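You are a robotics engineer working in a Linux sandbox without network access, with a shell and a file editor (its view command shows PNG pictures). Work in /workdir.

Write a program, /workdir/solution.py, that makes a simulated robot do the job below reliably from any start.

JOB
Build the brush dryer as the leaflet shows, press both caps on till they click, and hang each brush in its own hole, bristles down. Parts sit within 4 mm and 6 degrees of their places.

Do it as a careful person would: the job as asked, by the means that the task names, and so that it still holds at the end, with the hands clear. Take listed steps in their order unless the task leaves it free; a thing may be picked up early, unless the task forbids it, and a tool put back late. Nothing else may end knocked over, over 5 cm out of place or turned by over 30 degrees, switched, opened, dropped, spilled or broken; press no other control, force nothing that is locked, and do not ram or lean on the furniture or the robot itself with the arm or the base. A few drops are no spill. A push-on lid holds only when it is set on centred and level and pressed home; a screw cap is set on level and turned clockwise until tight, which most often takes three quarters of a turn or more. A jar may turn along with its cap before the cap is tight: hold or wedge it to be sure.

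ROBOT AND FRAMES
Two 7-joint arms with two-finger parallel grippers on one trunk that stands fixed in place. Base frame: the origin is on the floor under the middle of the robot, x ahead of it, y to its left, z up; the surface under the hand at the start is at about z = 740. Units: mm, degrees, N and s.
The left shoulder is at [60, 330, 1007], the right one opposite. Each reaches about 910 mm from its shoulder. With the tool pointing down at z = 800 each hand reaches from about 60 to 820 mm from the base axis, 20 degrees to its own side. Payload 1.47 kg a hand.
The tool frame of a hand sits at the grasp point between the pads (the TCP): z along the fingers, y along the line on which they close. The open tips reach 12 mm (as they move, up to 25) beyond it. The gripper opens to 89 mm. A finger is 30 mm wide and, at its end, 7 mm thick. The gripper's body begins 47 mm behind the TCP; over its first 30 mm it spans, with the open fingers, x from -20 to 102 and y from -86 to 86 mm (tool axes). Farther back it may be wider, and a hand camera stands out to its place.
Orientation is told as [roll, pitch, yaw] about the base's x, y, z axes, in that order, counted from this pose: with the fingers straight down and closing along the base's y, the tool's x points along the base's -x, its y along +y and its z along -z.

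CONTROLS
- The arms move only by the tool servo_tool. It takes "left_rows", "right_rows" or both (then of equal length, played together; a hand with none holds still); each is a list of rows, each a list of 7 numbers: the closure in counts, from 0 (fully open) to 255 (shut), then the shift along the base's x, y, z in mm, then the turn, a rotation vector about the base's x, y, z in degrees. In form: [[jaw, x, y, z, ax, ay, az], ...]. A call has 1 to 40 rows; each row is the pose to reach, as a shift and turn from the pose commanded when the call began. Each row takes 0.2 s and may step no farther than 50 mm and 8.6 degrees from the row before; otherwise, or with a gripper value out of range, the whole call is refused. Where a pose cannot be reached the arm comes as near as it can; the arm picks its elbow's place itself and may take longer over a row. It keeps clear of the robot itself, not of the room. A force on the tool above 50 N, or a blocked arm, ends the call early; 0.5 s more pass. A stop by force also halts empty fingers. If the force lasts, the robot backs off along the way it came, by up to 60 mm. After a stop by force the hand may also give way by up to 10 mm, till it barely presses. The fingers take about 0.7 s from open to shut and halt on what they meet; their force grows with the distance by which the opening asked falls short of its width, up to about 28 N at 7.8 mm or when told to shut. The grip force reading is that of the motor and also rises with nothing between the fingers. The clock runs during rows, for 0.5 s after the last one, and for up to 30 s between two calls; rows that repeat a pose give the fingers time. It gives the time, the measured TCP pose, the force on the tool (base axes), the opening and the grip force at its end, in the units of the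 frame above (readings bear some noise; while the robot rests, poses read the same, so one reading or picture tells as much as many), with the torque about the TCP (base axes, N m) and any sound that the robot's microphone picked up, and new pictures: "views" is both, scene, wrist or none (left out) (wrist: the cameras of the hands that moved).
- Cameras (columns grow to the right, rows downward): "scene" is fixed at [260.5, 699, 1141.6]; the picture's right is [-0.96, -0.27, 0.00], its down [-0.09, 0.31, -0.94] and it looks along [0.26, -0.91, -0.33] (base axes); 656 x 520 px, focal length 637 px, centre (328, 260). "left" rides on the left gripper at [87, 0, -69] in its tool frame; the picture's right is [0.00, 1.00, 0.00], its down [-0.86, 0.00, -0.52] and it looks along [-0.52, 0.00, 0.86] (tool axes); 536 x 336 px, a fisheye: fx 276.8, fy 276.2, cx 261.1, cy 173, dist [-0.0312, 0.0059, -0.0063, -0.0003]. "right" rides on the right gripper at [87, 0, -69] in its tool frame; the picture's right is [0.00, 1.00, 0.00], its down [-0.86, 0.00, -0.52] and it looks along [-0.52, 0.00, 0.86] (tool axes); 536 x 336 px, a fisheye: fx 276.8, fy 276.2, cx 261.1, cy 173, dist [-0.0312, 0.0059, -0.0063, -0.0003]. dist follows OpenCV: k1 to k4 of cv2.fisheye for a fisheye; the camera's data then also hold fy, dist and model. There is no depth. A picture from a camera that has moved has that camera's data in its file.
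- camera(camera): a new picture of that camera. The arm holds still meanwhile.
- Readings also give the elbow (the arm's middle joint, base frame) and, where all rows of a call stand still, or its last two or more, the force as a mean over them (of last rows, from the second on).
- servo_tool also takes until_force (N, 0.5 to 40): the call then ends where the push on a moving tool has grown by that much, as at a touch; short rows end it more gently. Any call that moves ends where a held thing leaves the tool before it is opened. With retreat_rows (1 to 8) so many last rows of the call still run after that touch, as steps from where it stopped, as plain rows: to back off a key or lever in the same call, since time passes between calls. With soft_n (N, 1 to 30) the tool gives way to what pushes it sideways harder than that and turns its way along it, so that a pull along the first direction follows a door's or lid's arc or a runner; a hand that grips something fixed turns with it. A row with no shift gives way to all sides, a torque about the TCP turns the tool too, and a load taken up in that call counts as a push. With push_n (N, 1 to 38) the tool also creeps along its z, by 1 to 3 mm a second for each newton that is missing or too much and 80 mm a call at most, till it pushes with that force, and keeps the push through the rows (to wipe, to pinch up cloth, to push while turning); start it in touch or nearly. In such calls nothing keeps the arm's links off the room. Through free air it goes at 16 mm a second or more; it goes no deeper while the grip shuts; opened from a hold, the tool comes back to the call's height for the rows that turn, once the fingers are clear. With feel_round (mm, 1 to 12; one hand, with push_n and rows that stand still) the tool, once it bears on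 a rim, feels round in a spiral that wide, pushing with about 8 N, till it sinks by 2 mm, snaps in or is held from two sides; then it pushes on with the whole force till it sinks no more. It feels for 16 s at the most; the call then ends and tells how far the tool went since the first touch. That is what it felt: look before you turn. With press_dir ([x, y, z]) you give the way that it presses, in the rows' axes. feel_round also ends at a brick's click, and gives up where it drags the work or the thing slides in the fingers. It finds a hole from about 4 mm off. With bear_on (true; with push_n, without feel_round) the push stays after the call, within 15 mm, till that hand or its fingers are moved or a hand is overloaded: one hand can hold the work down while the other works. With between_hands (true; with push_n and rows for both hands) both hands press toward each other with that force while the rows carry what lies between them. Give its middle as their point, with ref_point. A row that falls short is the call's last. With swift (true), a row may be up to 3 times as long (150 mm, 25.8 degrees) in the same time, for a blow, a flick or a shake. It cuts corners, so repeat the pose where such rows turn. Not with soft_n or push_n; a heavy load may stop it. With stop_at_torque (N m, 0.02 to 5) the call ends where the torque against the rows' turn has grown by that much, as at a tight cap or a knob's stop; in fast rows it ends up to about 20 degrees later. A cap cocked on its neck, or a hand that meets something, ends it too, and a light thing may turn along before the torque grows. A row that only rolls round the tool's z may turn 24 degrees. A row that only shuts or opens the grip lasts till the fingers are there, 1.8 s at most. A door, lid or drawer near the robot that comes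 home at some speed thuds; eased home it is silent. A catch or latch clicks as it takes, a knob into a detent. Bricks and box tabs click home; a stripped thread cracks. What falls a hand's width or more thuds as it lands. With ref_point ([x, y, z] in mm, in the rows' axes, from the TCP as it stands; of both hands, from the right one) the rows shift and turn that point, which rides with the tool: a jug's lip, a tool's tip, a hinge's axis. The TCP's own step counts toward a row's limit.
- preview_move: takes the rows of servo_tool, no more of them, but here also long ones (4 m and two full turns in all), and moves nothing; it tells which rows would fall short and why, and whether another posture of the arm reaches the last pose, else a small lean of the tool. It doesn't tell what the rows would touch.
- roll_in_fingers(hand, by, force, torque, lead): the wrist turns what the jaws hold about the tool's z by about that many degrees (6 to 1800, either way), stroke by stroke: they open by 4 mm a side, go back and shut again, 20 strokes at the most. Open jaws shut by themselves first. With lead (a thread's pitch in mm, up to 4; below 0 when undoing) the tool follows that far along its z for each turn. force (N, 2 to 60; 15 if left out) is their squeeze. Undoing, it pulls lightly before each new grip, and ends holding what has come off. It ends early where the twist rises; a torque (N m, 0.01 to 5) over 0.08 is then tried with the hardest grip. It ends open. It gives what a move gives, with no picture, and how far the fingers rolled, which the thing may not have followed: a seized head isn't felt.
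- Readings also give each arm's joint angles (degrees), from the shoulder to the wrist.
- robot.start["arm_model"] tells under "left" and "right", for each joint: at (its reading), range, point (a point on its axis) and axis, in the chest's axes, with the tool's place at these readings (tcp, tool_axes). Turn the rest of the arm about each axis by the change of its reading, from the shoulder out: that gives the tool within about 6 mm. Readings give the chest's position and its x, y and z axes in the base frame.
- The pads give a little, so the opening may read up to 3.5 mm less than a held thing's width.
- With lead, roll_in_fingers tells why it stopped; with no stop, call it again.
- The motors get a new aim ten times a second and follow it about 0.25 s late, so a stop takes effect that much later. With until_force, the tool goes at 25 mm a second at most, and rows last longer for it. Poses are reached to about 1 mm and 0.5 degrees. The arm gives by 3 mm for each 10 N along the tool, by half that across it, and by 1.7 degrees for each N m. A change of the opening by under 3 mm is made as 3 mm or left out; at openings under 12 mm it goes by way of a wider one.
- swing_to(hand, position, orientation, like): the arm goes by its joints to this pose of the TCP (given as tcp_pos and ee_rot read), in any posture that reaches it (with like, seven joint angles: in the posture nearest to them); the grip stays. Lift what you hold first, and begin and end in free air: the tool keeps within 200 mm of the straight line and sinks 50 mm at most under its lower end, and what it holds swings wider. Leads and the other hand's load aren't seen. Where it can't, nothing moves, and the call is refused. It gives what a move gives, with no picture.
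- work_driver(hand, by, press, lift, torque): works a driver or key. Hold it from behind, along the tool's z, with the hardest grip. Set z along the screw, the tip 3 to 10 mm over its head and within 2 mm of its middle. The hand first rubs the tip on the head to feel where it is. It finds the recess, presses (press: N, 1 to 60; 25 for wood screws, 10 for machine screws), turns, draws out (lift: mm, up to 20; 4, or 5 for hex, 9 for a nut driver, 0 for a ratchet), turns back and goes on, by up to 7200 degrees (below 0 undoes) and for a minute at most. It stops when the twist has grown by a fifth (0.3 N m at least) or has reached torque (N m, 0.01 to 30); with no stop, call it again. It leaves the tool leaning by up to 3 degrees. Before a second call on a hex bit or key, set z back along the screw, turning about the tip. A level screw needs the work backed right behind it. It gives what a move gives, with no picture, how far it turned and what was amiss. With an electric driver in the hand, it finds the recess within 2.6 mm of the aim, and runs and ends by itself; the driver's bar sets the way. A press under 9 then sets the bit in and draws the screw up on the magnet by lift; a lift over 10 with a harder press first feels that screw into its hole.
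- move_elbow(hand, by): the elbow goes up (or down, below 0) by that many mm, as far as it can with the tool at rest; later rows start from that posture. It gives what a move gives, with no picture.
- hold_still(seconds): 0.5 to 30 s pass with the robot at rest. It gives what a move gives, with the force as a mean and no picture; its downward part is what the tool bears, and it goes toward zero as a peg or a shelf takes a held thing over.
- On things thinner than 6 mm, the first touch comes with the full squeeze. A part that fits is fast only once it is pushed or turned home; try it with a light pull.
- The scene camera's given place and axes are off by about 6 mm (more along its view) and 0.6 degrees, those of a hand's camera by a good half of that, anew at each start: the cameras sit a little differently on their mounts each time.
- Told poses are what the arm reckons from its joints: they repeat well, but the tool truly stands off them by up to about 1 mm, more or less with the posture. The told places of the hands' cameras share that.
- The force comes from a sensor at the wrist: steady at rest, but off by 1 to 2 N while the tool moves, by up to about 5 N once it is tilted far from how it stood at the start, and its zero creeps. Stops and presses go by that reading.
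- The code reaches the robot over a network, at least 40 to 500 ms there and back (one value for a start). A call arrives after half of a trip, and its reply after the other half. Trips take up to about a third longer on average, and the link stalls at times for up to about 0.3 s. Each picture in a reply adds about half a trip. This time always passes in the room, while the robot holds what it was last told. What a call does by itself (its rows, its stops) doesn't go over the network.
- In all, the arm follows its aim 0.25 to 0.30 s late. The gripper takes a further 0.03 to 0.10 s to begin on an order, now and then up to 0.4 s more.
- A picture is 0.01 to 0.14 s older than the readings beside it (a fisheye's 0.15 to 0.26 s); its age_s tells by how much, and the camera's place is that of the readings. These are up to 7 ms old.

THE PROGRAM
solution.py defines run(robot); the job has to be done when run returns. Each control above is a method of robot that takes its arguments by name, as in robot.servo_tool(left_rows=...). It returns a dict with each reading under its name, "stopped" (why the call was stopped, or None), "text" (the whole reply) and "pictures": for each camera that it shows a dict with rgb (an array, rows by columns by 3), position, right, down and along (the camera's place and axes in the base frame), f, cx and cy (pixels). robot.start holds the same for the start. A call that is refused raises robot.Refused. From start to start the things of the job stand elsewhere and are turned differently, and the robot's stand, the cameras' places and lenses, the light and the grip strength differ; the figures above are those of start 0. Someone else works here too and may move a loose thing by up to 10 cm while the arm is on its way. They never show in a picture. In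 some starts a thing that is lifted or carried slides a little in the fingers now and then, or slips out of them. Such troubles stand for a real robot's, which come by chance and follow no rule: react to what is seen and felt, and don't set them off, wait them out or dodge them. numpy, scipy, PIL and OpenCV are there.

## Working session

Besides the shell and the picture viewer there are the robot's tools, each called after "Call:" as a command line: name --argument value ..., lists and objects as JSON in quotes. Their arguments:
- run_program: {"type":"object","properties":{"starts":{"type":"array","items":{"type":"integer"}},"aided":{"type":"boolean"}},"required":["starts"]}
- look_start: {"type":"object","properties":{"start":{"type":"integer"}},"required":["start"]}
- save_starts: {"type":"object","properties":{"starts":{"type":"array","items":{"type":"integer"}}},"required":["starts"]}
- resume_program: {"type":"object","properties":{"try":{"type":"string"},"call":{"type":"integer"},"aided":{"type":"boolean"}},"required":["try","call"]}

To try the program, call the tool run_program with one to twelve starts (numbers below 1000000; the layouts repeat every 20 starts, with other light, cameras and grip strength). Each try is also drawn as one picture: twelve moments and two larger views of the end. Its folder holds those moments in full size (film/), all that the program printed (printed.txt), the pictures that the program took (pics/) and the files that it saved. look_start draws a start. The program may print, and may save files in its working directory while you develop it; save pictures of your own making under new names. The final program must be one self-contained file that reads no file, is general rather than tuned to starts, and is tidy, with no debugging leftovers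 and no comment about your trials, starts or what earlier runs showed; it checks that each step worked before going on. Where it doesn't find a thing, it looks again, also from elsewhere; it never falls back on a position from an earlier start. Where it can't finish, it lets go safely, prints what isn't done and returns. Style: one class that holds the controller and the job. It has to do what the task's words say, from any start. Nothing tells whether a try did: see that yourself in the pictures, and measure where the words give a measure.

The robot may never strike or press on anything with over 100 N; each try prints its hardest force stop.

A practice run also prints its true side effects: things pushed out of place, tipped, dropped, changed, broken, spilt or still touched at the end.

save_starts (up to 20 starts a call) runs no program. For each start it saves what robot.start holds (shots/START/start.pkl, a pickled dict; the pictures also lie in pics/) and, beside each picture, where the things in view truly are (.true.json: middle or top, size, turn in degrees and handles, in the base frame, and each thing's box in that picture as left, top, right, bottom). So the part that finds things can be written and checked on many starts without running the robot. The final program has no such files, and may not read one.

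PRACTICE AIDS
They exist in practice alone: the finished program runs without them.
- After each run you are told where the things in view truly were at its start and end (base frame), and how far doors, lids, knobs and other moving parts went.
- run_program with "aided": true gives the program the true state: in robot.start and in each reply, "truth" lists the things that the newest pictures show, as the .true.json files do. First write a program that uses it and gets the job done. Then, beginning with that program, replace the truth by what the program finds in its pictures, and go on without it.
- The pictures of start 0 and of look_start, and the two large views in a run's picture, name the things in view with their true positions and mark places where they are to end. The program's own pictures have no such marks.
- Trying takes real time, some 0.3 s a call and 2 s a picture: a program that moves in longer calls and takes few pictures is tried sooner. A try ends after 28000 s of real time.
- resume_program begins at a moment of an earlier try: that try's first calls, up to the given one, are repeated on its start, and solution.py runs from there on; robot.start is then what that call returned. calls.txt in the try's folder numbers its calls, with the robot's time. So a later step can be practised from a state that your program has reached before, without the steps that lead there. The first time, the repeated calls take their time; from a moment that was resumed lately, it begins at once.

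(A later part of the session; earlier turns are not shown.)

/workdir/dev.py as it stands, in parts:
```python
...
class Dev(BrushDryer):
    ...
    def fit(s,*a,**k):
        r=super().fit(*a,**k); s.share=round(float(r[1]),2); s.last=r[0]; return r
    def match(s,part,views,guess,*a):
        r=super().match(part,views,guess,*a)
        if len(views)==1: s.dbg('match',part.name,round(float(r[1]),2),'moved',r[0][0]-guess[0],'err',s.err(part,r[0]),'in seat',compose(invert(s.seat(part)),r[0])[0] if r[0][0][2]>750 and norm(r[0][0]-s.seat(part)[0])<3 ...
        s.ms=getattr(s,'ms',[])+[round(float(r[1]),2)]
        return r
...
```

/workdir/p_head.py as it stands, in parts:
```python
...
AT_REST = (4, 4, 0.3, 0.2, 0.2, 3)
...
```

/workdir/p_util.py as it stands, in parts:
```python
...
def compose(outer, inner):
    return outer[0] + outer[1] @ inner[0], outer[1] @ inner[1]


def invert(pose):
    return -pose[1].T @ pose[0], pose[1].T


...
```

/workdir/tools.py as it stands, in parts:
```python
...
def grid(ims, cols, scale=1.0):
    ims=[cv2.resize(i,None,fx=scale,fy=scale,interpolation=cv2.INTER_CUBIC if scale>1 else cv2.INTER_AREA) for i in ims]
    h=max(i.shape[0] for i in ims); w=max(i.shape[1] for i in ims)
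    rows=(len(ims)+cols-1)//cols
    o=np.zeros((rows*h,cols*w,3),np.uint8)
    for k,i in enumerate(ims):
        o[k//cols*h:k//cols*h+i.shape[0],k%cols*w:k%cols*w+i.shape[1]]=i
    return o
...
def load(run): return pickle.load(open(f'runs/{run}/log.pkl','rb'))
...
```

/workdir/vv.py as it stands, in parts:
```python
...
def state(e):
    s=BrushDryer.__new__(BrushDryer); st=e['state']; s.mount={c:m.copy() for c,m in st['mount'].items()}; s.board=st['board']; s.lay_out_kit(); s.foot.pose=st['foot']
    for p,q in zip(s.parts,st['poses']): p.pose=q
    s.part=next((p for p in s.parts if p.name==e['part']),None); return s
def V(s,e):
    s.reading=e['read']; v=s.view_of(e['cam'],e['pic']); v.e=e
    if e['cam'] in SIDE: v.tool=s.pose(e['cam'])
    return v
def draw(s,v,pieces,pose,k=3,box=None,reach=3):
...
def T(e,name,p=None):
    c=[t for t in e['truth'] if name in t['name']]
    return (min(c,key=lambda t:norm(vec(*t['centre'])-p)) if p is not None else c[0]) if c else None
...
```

```bash
cd /workdir && for s in 3 10; do sed -n 3,15p runs/024_start$s/full.txt | cut -c1-170; done; cat > w3.py <<'E'
from vv import *
ims=[]
for r,n in (('024_start3','left post'),('024_start10','right post')):
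  for e in load(r):
    if e['part']==n and e['tag'] in('take','measure_grip'):
        s=state(e); v=V(s,e); p=s.part
        if e['tag']=='take':
            po,q=s.match(p,[v],p.pose,AT_REST); ims.append(draw(s,v,p.pieces,po,4,(480,640)))
        else:
            g=compose(v.tool,invert(e['state']['grip'])); po,q=s.fit([v],p.pieces,g,(.7,.5,4,.2,.4,.3),v.tool[1],16); ims.append(draw(s,v,p.pieces,po,4,(480,640)))
        print(e['tag'],v.tool[0],T(e,'square post',po[0])['centre'],po[0])
cv2.imwrite('v/a.png',grid(ims,4))
E
python w3.py
```

```text
[49 61.5] plan left post left [ 0.  0. 74.] 0
[57 74.5] base left post left 1.0 moved [ 0.1 -0.1  0. ] err [ 0.  -0.1 -0.1] tilt 0 rel [55.1 -0.1  0. ] [0. 0. 0.]
[61 78.2] match left post 0.89 moved [ 3.6 -0.1 -0. ] err [ 3.5 -0.1  0.4] tilt 0 in seat 
[69 88.4] grip left post 0.65 slid [-1.   0.2 -3.7] turn [ 0.  -0.5 -0. ] err [2.7 0.1 3.1] tilt 0
[71 92.4] lower 3.5 F [0.8, 0.0, 0.7] off goal [ 1.1 -0.1 -0. ]
[77 98.8] match left post 0.89 moved [-1.  -0.2 -1.6] err [ 2.3 -0.8  3.3] tilt 0 in seat [0.5 0.2 2.9]
[77 98.8] ===== right post
[77 98.8] plan right post right [ 0.  0. 74.] 0
[85 108.8] base right post right 0.88 moved [-0.1  0.3 -0. ] err [-0.1  0.2 -0.1] tilt 0 rel [55.   0.1 -0. ] [-0.   0.   0.1]
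[89 113.1] match right post 0.92 moved [ 1.5 -0.4 -0. ] err [ 1.4 -0.4  0.4] tilt 0 in seat 
[97 124.3] grip right post 0.82 slid [-0.9  0.1 -1. ] turn [ 0.1 -0.5 -0. ] err [ 0.9 -1.   0.2] tilt 0
[99 128.5] lower 0.5 F [-0.1, -0.4, 0.7] off goal [ 0.4 -0.1 -0. ]
[105 135.1] match right post 0.9 moved [ 0.5 -0.1 -0.8] err [1.3 0.2 1. ] tilt 0 in seat [ 0.3 -0.1  0.6]
[46 59.5] plan left post left [ 0.  0. 74.] 0
[54 72.3] base left post left 1.0 moved [-0.3 -0.3  0.1] err [-0.6  0.1  0.2] tilt 0 rel [54.7 -0.3  0.1] [-0.  0. -0.]
[58 76.8] match left post 0.82 moved [ 0.4 -0.4 -0. ] err [0.1 0.  0.6] tilt 0 in seat 
[66 88.0] grip left post 0.77 slid [-0.7  0.3 -0.2] turn [ 0.2 -0.4 -0. ] err [-0.4 -0.6 -0. ] tilt 0
[68 92.4] lower -0.4 F [-0.2, -0.2, 0.6] off goal [ 0.5 -0.2 -0. ]
[74 99.2] match left post 0.9 moved [ 1.3  0.3 -0.3] err [-0.   0.1  0.8] tilt 0 in seat [0.7 0.1 0.1]
[74 99.2] ===== right post
[74 99.2] plan right post right [ 0.  0. 74.] 0
[82 109.1] base right post right 0.88 moved [ 0.7  0.2 -0. ] err [0.1 0.3 0.2] tilt 0 rel [55.3 -0.1  0.1] [-0.  0.  0.]
[86 114.4] match right post 0.87 moved [ 4.4 -0.5 -0. ] err [4.1 0.  0.6] tilt 0 in seat 
[94 125.9] grip right post 0.81 slid [-1.  -0.  -4.2] turn [-0.  -0.4  0. ] err [2.1 0.3 4. ] tilt 0
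[96 130.1] lower 3.9 F [0.8, 0.2, 0.5] off goal [ 0.9 -0.  -0. ]
[102 136.9] match right post 0.78 moved [-0.7 -0.4 -1.6] err [2.  0.1 3.5] tilt 0 in seat [ 0.6 -0.3  2.8]
take [463.9  80.2 891.6] [464.0, 80.0, 802.0] [467.5  79.9 747.9]
measure_grip [622.8 113.2 867.9] [619.0, 113.0, 849.0] [621.4 113.3 797.6]
take [464.8 -89.8 892.1] [464.0, -90.0, 802.0] [468.1 -90.  748.1]
measure_grip [ 623.2 -122.7  868.3] [620.0, -123.0, 849.0] [ 621.7 -122.8  798.5]
```

View /workdir/v/a.png

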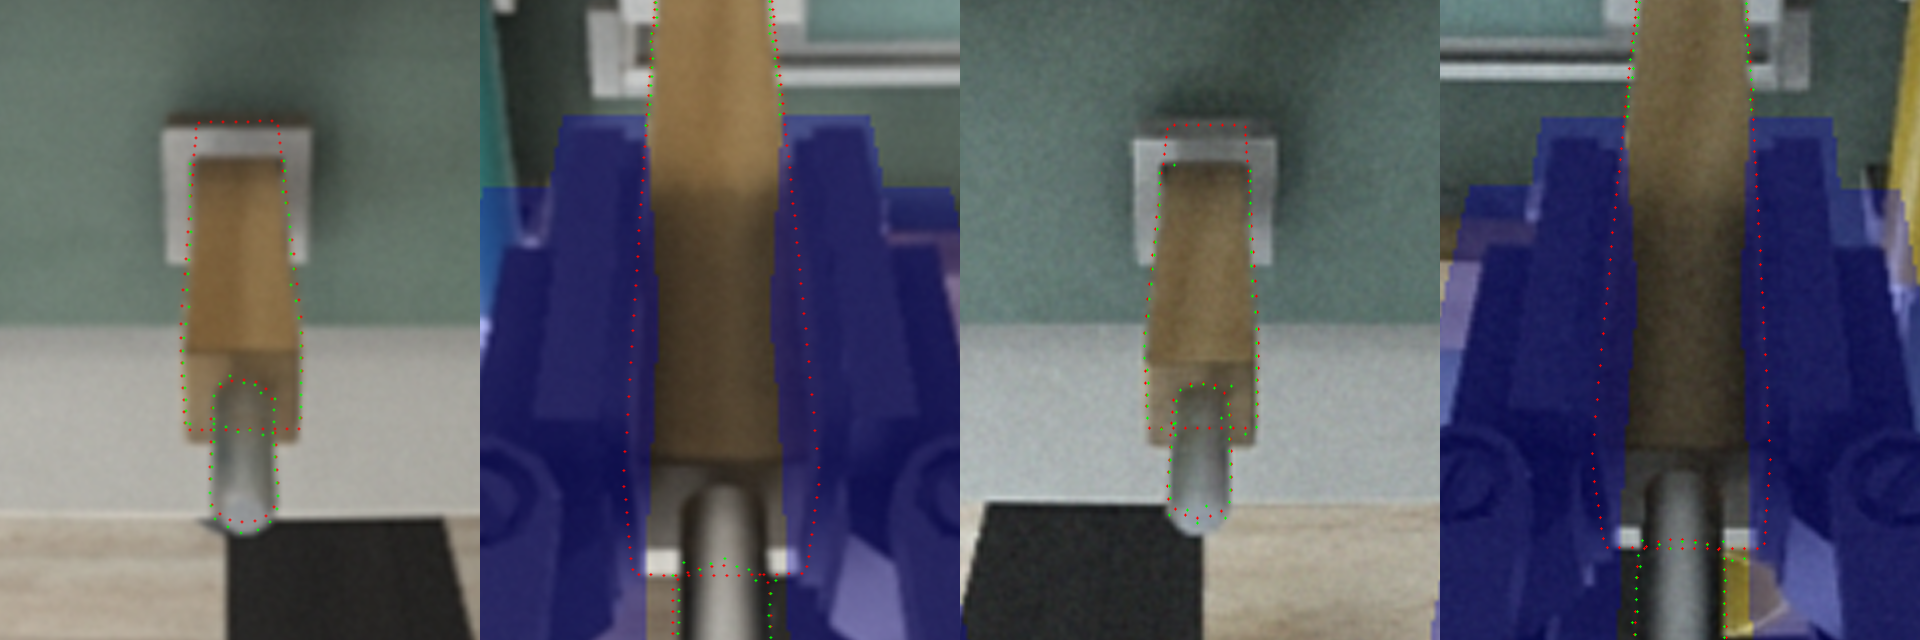

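```bash
cd /workdir && ls && cat mk.sh && cat p_head p_util p_motion 2>/dev/null || ls p_*
```

```text
cal1.py
cal2.py
cal3.py
d_base.py
dev.py
dry.py
dry.sh
dry2.py
e1.py
e2.py
e3.py
e4.py
e5.py
ex1.py
ex2.py
ex3.py
ex4.py
ex5.py
full.txt
k2.py
kin.py
mk.sh
old
p_find.py
p_head.py
p_job.py
p_kit.py
p_motion.py
p_plan.py
p_tail.py
p_util.py
p_vision.py
pics
pr.sh
rat.py
runs
shots
solution.py
start0
t1.py
t2.py
t3.py
t4.py
t5.py
t6.py
t7.py
tools.py
v
v1.py
v2.py
v3.py
v4.py
v5.py
v6.py
v7.py
v8.py
v9.py
vt.py
vv.py
w1.py
w2.py
w3.py
x1.py
xbase.py
#!/bin/bash
cd /workdir; cat p_head.py p_util.py p_motion.py p_kit.py p_plan.py p_vision.py p_find.py p_job.py p_tail.py "$@" > solution.py && python3 -c "import solution" && wc -l solution.py
p_find.py
p_head.py
p_job.py
p_kit.py
p_motion.py
p_plan.py
p_tail.py
p_util.py
p_vision.py
```

```bash
cd /workdir && cat p_head.py p_util.py p_motion.py p_kit.py
```

```text
"""Builds the brush dryer (posts, rail, caps) and hangs the six brushes in it.

Lengths are in mm, angles in degrees. A pose is a pair (point, rotation matrix). A part's own
frame has z up as the part sits in the finished dryer.
"""
from contextlib import suppress
from itertools import product
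from types import SimpleNamespace

import cv2
import numpy as np
from scipy.spatial.transform import Rotation

UP = np.array([0.0, 0.0, 1.0])
FINGERS_DOWN = np.diag([-1.0, 1.0, -1.0])
SIDE = {"left": 1, "right": -1}
OTHER = {"left": "right", "right": "left"}
TABLE_HEIGHT = 740
CAMERA_ON_HAND = np.array([87.0, 0.0, -69.0])
FULL_GAP, LOOKING_GAP = 88.8, 60
TAKING_PLAY, LEAVING_PLAY = 11, 7  # how much wider than a part the fingers open
STAND_OFF, LEVEL = 70, 88.5
ATTEMPTS = 4

# The kit, in the frame of its work board (origin in the middle of the top, x away from the robot).
BOARD_HALF, BOARD_THICKNESS = (140, 280), 8
FOOT_X, POST_Y, SOCKET_FLOOR, SOCKET_TOP = 55, 118, 6, 26
POST_LENGTH, RAIL_THICKNESS = 84, 14
BRUSHES = {  # handle diameter, length below the handle, y of the cradle, y of the hole
    "pink": (23, 70, -207, 87.5), "black": (21, 64, 251, 52.5), "teal": (19, 66, 167, 17.5),
    "red": (17, 61, -249, -17.5), "purple": (15, 62, 209, -52.5), "yellow": (13, 55, -165, -87.5)}

TINTS = {  # log red/green, log blue/green, log brightness
    "board": (-0.13, -0.10, -0.50), "white": (0.02, -0.03, 0.00), "wood": (0.20, -0.35, -0.25),
    "pink": (0.44, 0.15, -0.25), "black": (0.02, 0.00, -1.15), "teal": (-0.63, -0.02, -0.65),
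    "red": (0.78, 0.04, -0.75), "purple": (0.29, 0.54, -0.60), "yellow": (0.18, -0.84, -0.45)}

# From where the left hand views the whole board: x, y, z, heading, tilt. The right hand mirrors it.
SURVEY = ((-20, 250, 230, 0, 20), (-40, 70, 240, -90, 0), (-40, 70, 180, 0, 0), (-40, 70, 240, 90, 0),
          (-40, 0, 230, 0, 25))

# How far off a guess may be: three shifts and three turns.
AT_REST = (4, 4, 0.3, 0.2, 0.2, 3)
IN_SEAT = (3, 3, 2, 2, 2, 2)
ANYHOW = (10, 10, 8, 8, 8, 8)
def vec(*values):
    return np.array(values, float)


def norm(v):
    return np.linalg.norm(v, axis=-1)


def unit(v):
    return v / (norm(v)[..., None] + 1e-12)


def turn(axis, degrees):
    """Rotation matrix about an axis given as a vector or as 'x', 'y' or 'z'."""
    axis = np.eye(3)["xyz".index(axis)] if isinstance(axis, str) else axis
    return cv2.Rodrigues(np.radians(degrees) * unit(axis))[0]


def turn_vector(rotation):
    return Rotation.from_matrix(rotation).as_rotvec(degrees=True)


def roll_pitch_yaw(axes):
    """The robot's three angles for these tool axes; also right where the tool is level."""
    rotation = axes @ FINGERS_DOWN
    roll = np.degrees(np.arctan2(rotation[2, 1], rotation[2, 2]))
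    rest = rotation @ turn("x", -roll)
    return [float(roll), *np.degrees(np.arctan2([-rest[2, 0], -rest[0, 1]], [rest[2, 2], rest[1, 1]])).tolist()]


def aim(heading, tilt=0.0):
    """Tool axes with the camera toward `heading`; tilt 0 points down, 90 is level, camera on top."""
    return turn("z", 180 + heading) @ turn("y", tilt) @ FINGERS_DOWN


def wrap(degrees, period=360.0):
    return (degrees + period / 2) % period - period / 2


def compose(outer, inner):
    return outer[0] + outer[1] @ inner[0], outer[1] @ inner[1]


def invert(pose):
    return -pose[1].T @ pose[0], pose[1].T


def place(pose, points):
    return points @ pose[1].T + pose[0]


def nudge(pose, change, frame, pivot):
    """The pose shifted and turned (about its point `pivot`) by six numbers given in the axes `frame`."""
    rotation = cv2.Rodrigues(np.radians(frame @ change[3:]))[0] @ pose[1]
    return place(pose, pivot) + frame @ change[:3] - rotation @ pivot, rotation


def backed(pose, by=STAND_OFF):
    return pose[0] - by * pose[1][:, 2], pose[1]


def is_level(axes):
    return axes[2, 2] > -0.4


def upright(x=0.0, y=0.0, z=0.0):
    return vec(x, y, z), np.eye(3)


def lattice(*ranges):
    return np.array(list(product(*ranges)), float)


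def lathe(*profile, y=0.0):
    """Points of a round body about z, from pairs of radius and height."""
    angles = np.arange(24) * np.pi / 12
    return np.array([(r * np.cos(a), y + r * np.sin(a), z) for r, z in profile for a in angles])


def piece(points, material=None, hole=False):
    """A convex piece of a thing whose outline shows in pictures. Without a material any edge will do."""
    return SimpleNamespace(points=points, material=material, hole=hole)


def moved(pieces, pose):
    return [piece(place(pose, shape.points), shape.material, shape.hole) for shape in pieces]


def filled(block, spacing):
    """Points all through a block, which is given by its ranges along x, y and z."""
    return lattice(*(np.linspace(low, high, int(np.ceil(abs(high - low) / spacing)) + 1) for low, high in block))


def along(direction):
    """Axes for a thing that lies with its z in this direction: its x points down."""
    sideways = unit(np.cross(UP, direction))
    return np.c_[np.cross(sideways, direction), sideways, direction]


class BrushDryer:
    """Controller and job. A step that does not go as planned raises RuntimeError."""

    def __init__(self, robot):
        self.robot = robot
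        self.reading = dict(robot.start)
        self.jaw = {hand: 0 for hand in SIDE}
        self.goal = {hand: self.pose(hand) for hand in SIDE}
        self.mount = {camera: np.zeros(6) for camera in (*SIDE, "scene")}
        self.active = self.held = self.board = None
        self.clicked = False
        self.parts = []

    # ------------------------------------------------------------------ kinematics

    def forward(self, hand, joints):
        """Tool pose, and each joint's point and axis, at these joint angles."""
        model = self.robot.start["arm_model"][hand]
        axes = unit(np.array(model["axis"], float))
        rotation, shift = np.eye(3), vec(*self.robot.start["chest position"])
        points, directions = [], []
        for point, axis, angle in zip(np.array(model["point"], float), axes, joints - np.array(model["at"])):
            points.append(rotation @ point + shift)
            directions.append(rotation @ axis)
            step = turn(axis, angle)
            shift = shift + rotation @ (point - step @ point)
            rotation = rotation @ step
        return (rotation @ vec(*model["tcp"]) + shift, rotation @ np.array(model["tool_axes"]).T,
                np.array(points), np.array(directions))

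    def posture(self, hand, point, axes):
        """Joint angles for a pose with the elbow up, or None if the arm cannot take it."""
        limits = np.array(self.robot.start["arm_model"][hand]["range"], float)
        low, high = limits[:, 0] + 4, limits[:, 1] - 4
        side = SIDE[hand]
        wrist = point - 247 * axes[:, 2]
        swing = np.degrees(np.arctan2(330 - side * wrist[1], wrist[0] - 60))
        heading = np.degrees(np.arctan2(axes[0, 1], -axes[1, 1]))
        joints = vec(swing, 15, 0, 125, -120, 55, 130) if is_level(axes) else \
            vec(swing, 15, 0, 110, 0, 55, np.clip(wrap(heading + side * swing) * side, low[6], high[6]))
        for count in range(60):
            reached, reached_axes, points, directions = self.forward(hand, joints)
            error = np.r_[point - reached, 300 * np.radians(turn_vector(axes @ reached_axes.T))]
            jacobian = np.vstack([np.cross(directions, reached - points).T, 300 * directions.T])
            inverse = jacobian.T @ np.linalg.inv(jacobian @ jacobian.T + 200 * np.eye(6))
            wish = np.maximum(low + 20 - joints, 0) - np.maximum(joints - high + 20, 0)
            wish[[0, 2]] += 0.25 * vec(swing - joints[0], -joints[2])
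            change = np.degrees(inverse @ error) + (np.eye(7) - inverse @ jacobian) @ wish * 0.5 * (count < 45)
            joints = np.clip(joints + change * min(1.0, 12 / (np.abs(change).max() + 1e-9)), low, high)
        return joints if norm(error) < 1 and joints[3] > 25 else None

    # ------------------------------------------------------------------ motion

    def call(self, control, **arguments):
        try:
            reply = getattr(self.robot, control)(**arguments)
        except self.robot.Refused as refusal:
            raise RuntimeError(f"{control} was refused: {refusal}") from None
        self.reading.update(reply)
        self.clicked |= "snap" in reply.get("text", "")
        return reply

    def pose(self, hand):
        angles = Rotation.from_euler("xyz", self.reading[hand + "_ee_rot"], degrees=True)
        return vec(*self.reading[hand + "_tcp_pos"]), angles.as_matrix() @ FINGERS_DOWN

    def gap(self, hand):
        return self.reading[hand + "_finger_gap"]

    def play(self, hand, path, **options):
        """Follows a list of poses, one to a row. Tells whether a touch that was asked for ended it."""
        for first in range(0, len(path), 40):
            origin, axes = self.goal[hand]
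            part = path[first:first + 40]
            rows = [[self.jaw[hand], *map(float, point - origin), *map(float, turn_vector(turned @ axes.T))]
                    for point, turned in part]
            stopped = self.call("servo_tool", **{hand + "_rows": rows}, **options)["stopped"]
            point, turned = self.pose(hand)
            end, end_axes = part[-1]
            if stopped and "as much as was asked" in stopped:
                way = unit(end - origin)
                self.goal[hand] = origin + way * ((point - origin) @ way), end_axes
                return True
            yields = "push_n" in options or "soft_n" in options
            short = "out of reach" in self.reading["text"] and norm(point - end) > 2.5
            astray = norm(point - end) > 30 or norm(turn_vector(turned @ end_axes.T)) > 3
            self.goal[hand] = (point, turned) if stopped or yields or short or astray else part[-1]
            if stopped or not yields and (short or astray):
                raise RuntimeError(f"the {hand} hand did not arrive ({stopped or 'out of reach'})")
        return False

    def make_good(self, hand):
        """In free air: takes up what the hand stands off its goal, as it does after a hard push."""
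        point, axes = self.goal[hand]
        if norm(self.pose(hand)[0] - point) > 1.8:
            self.goal[hand] = self.pose(hand)
            self.move(hand, point, axes)

    def move(self, hand, point=None, axes=None, step=40.0, gap=None, hold=0, **options):
        """Straight move, `step` mm to a row, then `hold` rows at rest."""
        origin, start = self.goal[hand]
        shift = np.zeros(3) if point is None else point - origin
        twist = np.zeros(3) if axes is None else turn_vector(axes @ start.T)
        if gap is not None:
            self.jaw[hand] = int(np.clip(255 * (1 - gap / FULL_GAP), 0, 255))
        count = int(np.ceil(max(norm(shift) / step, norm(twist) / 8, 1)))
        path = [(origin + shift * part, turn(twist, norm(twist) * part) @ start)
                for part in np.arange(1, count + 1) / count]
        return self.play(hand, path + path[-1:] * hold, **options)

    def shift(self, hand, by, **options):
        return self.move(hand, self.goal[hand][0] + by, **options)

    def swings(self, hand, origin, pose, length=160, angle=30):
        """Splits a straight way into short swings: the tool's pose and the joint angles after each."""
        target = self.posture(hand, *pose)
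        if target is None:
            raise RuntimeError(f"the {hand} hand cannot reach {pose[0].round()}")
        joints = vec(*self.reading[hand + "_joint angles"])
        count = int(np.ceil(max(norm(pose[0] - origin) / length, (np.abs(target - joints) / angle)[:6].max(),
                                abs(target - joints)[6] / (3 * angle))))
        steps = zip(np.linspace(origin, pose[0], count + 1)[1:-1], np.linspace(joints, target, count + 1)[1:-1])
        return [((point, self.forward(hand, like)[1]), like) for point, like in steps] + [(pose, target)]

    def travel(self, hand, pose):
        """Straight way through free air, in swings that keep the elbow up and the wrist unwound."""
        for (point, axes), like in self.swings(hand, self.goal[hand][0], pose):
            stopped = self.call("swing_to", hand=hand, position=point.tolist(), orientation=roll_pitch_yaw(axes),
                                like=like.tolist())["stopped"]
            if stopped or norm(self.pose(hand)[0] - point) > 5:
                self.goal[hand] = self.pose(hand)
                raise RuntimeError(f"the {hand} hand did not arrive ({stopped or 'out of reach'})")
            self.goal[hand] = point, axes

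    # ------------------------------------------------------------------ the kit

    def lay_out_kit(self):
        """Describes the parts, in the leaflet's order, each at the place where the board keeps it.

        A part goes to `seat` in the frame of its `base`, which is known by its `marks`. It meets the base
        `entry` above the seat and counts as in within `home` of it. A grasp is a handicap, the tool's tilt,
        a height on the part's axis and the depth of that point along the fingers. `spins` are the sides from which the
        part can be taken, `turns` the ways in which it can sit.
        """
        def part(name, stored, rounding=0, **facts):
            return SimpleNamespace(name=name, pose=stored and compose(self.board, stored), rounding=rounding,
                                   done=False, **facts)

        any_way, square, sides = np.arange(-180, 180, 5), (0, 90, -90, 180), (POST_Y, -POST_Y)
        self.foot = part("foot", upright(FOOT_X), pieces=[
            piece(lattice((-8.4, 8.4), (y - 8.4, y + 8.4), (SOCKET_TOP,)), "white", hole=True) for y in sides])
        self.posts = [part(
            f"{hand} post", upright(-104, 85 * side), material="wood", width=16, block=((-8, 8), (-8, 8), (0, 109)),
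            pieces=[piece(lattice((-8, 8), (-8, 8), (0, POST_LENGTH)), "wood"), piece(lathe((4, 90), (4, 109)))],
            grasps=[(0, 0, 74, 0), (30, LEVEL, 76, 18.5), (50, 80, 72, 21)], spins=square, turns=square,
            base=self.foot, marks=self.foot.pieces, seat=vec(0, POST_Y * side, SOCKET_FLOOR),
            entry=20, home=8, force=8) for hand, side in SIDE.items()]
        standing = [piece(lattice((-8, 8), (y - 8, y + 8), (SOCKET_TOP, SOCKET_FLOOR + POST_LENGTH)), "wood")
                    for y in sides]
        holes = [(y, diameter - 5.5) for diameter, _, _, y in BRUSHES.values()] + [(y, 8.6) for y in sides]
        rail = (-15, 15), (-132, 132), (0, RAIL_THICKNESS)
        self.rail = part(
            "rail", upright(-38, 0, 10), material="wood", width=30, block=rail, pieces=[piece(lattice(*rail), "wood")]
            + [piece(lathe((bore / 2, RAIL_THICKNESS), y=y), "wood", hole=True) for y, bore in holes],
            grasps=[(0, 0, 20, 0), (30, 0, 26.5, 0)], spins=(90, -90), turns=(0,),
            base=self.foot, marks=standing, seat=vec(0, 0, SOCKET_FLOOR + POST_LENGTH), entry=25, home=6, force=8)
        self.caps = [part(
            f"{hand} cap", None, material=None, width=19, block=((-9, 9), (-9, 9), (0, 17)),
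            pieces=[piece(lathe((9.5, 0), (9.5, 15), (8, 17)))],
            grasps=[(0, 0, 29, 0), (40, 0, 35, 0), (0, LEVEL, 16.5, 18), (20, LEVEL, 13, 18), (40, LEVEL, 9.5, 18)],
            spins=any_way, turns=any_way, base=self.rail, marks=self.rail.pieces, seat=vec(0, POST_Y * side, RAIL_THICKNESS + 0.5),
            entry=10.5, home=8.5, force=8) for hand, side in SIDE.items()]
        self.brushes = []
        for colour, (diameter, below, cradle_y, hole_y) in BRUSHES.items():
            radius = diameter / 2
            handle = lathe((radius, 0), (radius, 66), (radius - 1.5, 95), (radius - 2.3, 97.2), (radius - 4, 98))
            self.brushes.append(part(
                f"{colour} brush", (vec(-32, cradle_y, 9.5 + radius), along(vec(1, 0, 0))), material=colour,
                width=diameter, block=((-radius, radius), (-radius, radius), (-below, 98)), rounding=radius,
                pieces=[piece(handle, colour), piece(lathe((radius - 3.5, -45), (radius - 3.5, -10)))],
                grasps=[(off + shallow, LEVEL, height, depth) for off, height in ((0, 43), (5, 37), (40, 58))
                        for shallow, depth in ((0, 13), (4, 16), (40, 18), (70, 20.5))],
                spins=any_way, turns=any_way, base=self.rail, marks=self.rail.pieces,
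                seat=vec(0, hole_y, RAIL_THICKNESS), entry=below, home=4, force=3))
        self.parts = [*self.posts, self.rail, *self.caps, *self.brushes]

    def clutter(self, without=None):
        """The blocks that stand on the board and round it, each with its pose and the radius of its edges."""
        blocks = [((14, 99), (-141, 141), (0, 12)), ((175, 500), (-250, 250), (-8, 70)),
                  ((215, 500), (-250, 250), (70, 270)), ((-600, 600), (-900, -500), (-8, 900)),
                  ((-140, 140), (-280, 280), (-40, 0)), ((-600, 600), (-900, 900), (-900, -BOARD_THICKNESS))]
        for side in (1, -1):
            blocks += [((40, 70), (103 * side, 133 * side), (0, SOCKET_TOP)),
                       ((-118, -90), (71 * side, 99 * side), (0, 12)), ((-54, -21), (80 * side, 90 * side), (0, 10))]
        for diameter, _, y, _ in BRUSHES.values():
            blocks += [(x, (y - diameter / 2 - 4.5, y + diameter / 2 + 4.5), (0, diameter + 8))
                       for x in ((-21, -13), (40, 47))]
        return [(self.board, block, 0) for block in blocks] + [
            (part.pose, part.block, part.rounding) for part in self.parts if part.pose and part is not without]

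    def ground(self, points):
        """Points of the board's frame, set down on the board or the table."""
        beside = (np.abs(points[..., :2]) > BOARD_HALF).any(-1, keepdims=True)
        return place(self.board, points * (1, 1, 0) - BOARD_THICKNESS * UP * beside)

    @staticmethod
    def seat(part, angle=0, raised=0):
        return compose(part.base.pose, (part.seat + UP * raised, turn("z", angle)))

    def sits(self, part):
        """Whether the part was last seen in its seat. A cap may still wait to be pressed home."""
        point, axes = compose(invert(self.seat(part)), part.pose)
        return bool(norm(point[:2]) < 4 and -4 < point[2] < part.home and axes[2, 2] > np.cos(np.radians(6))
                    and (part is not self.rail or axes[0, 0] > np.cos(np.radians(6))))
```

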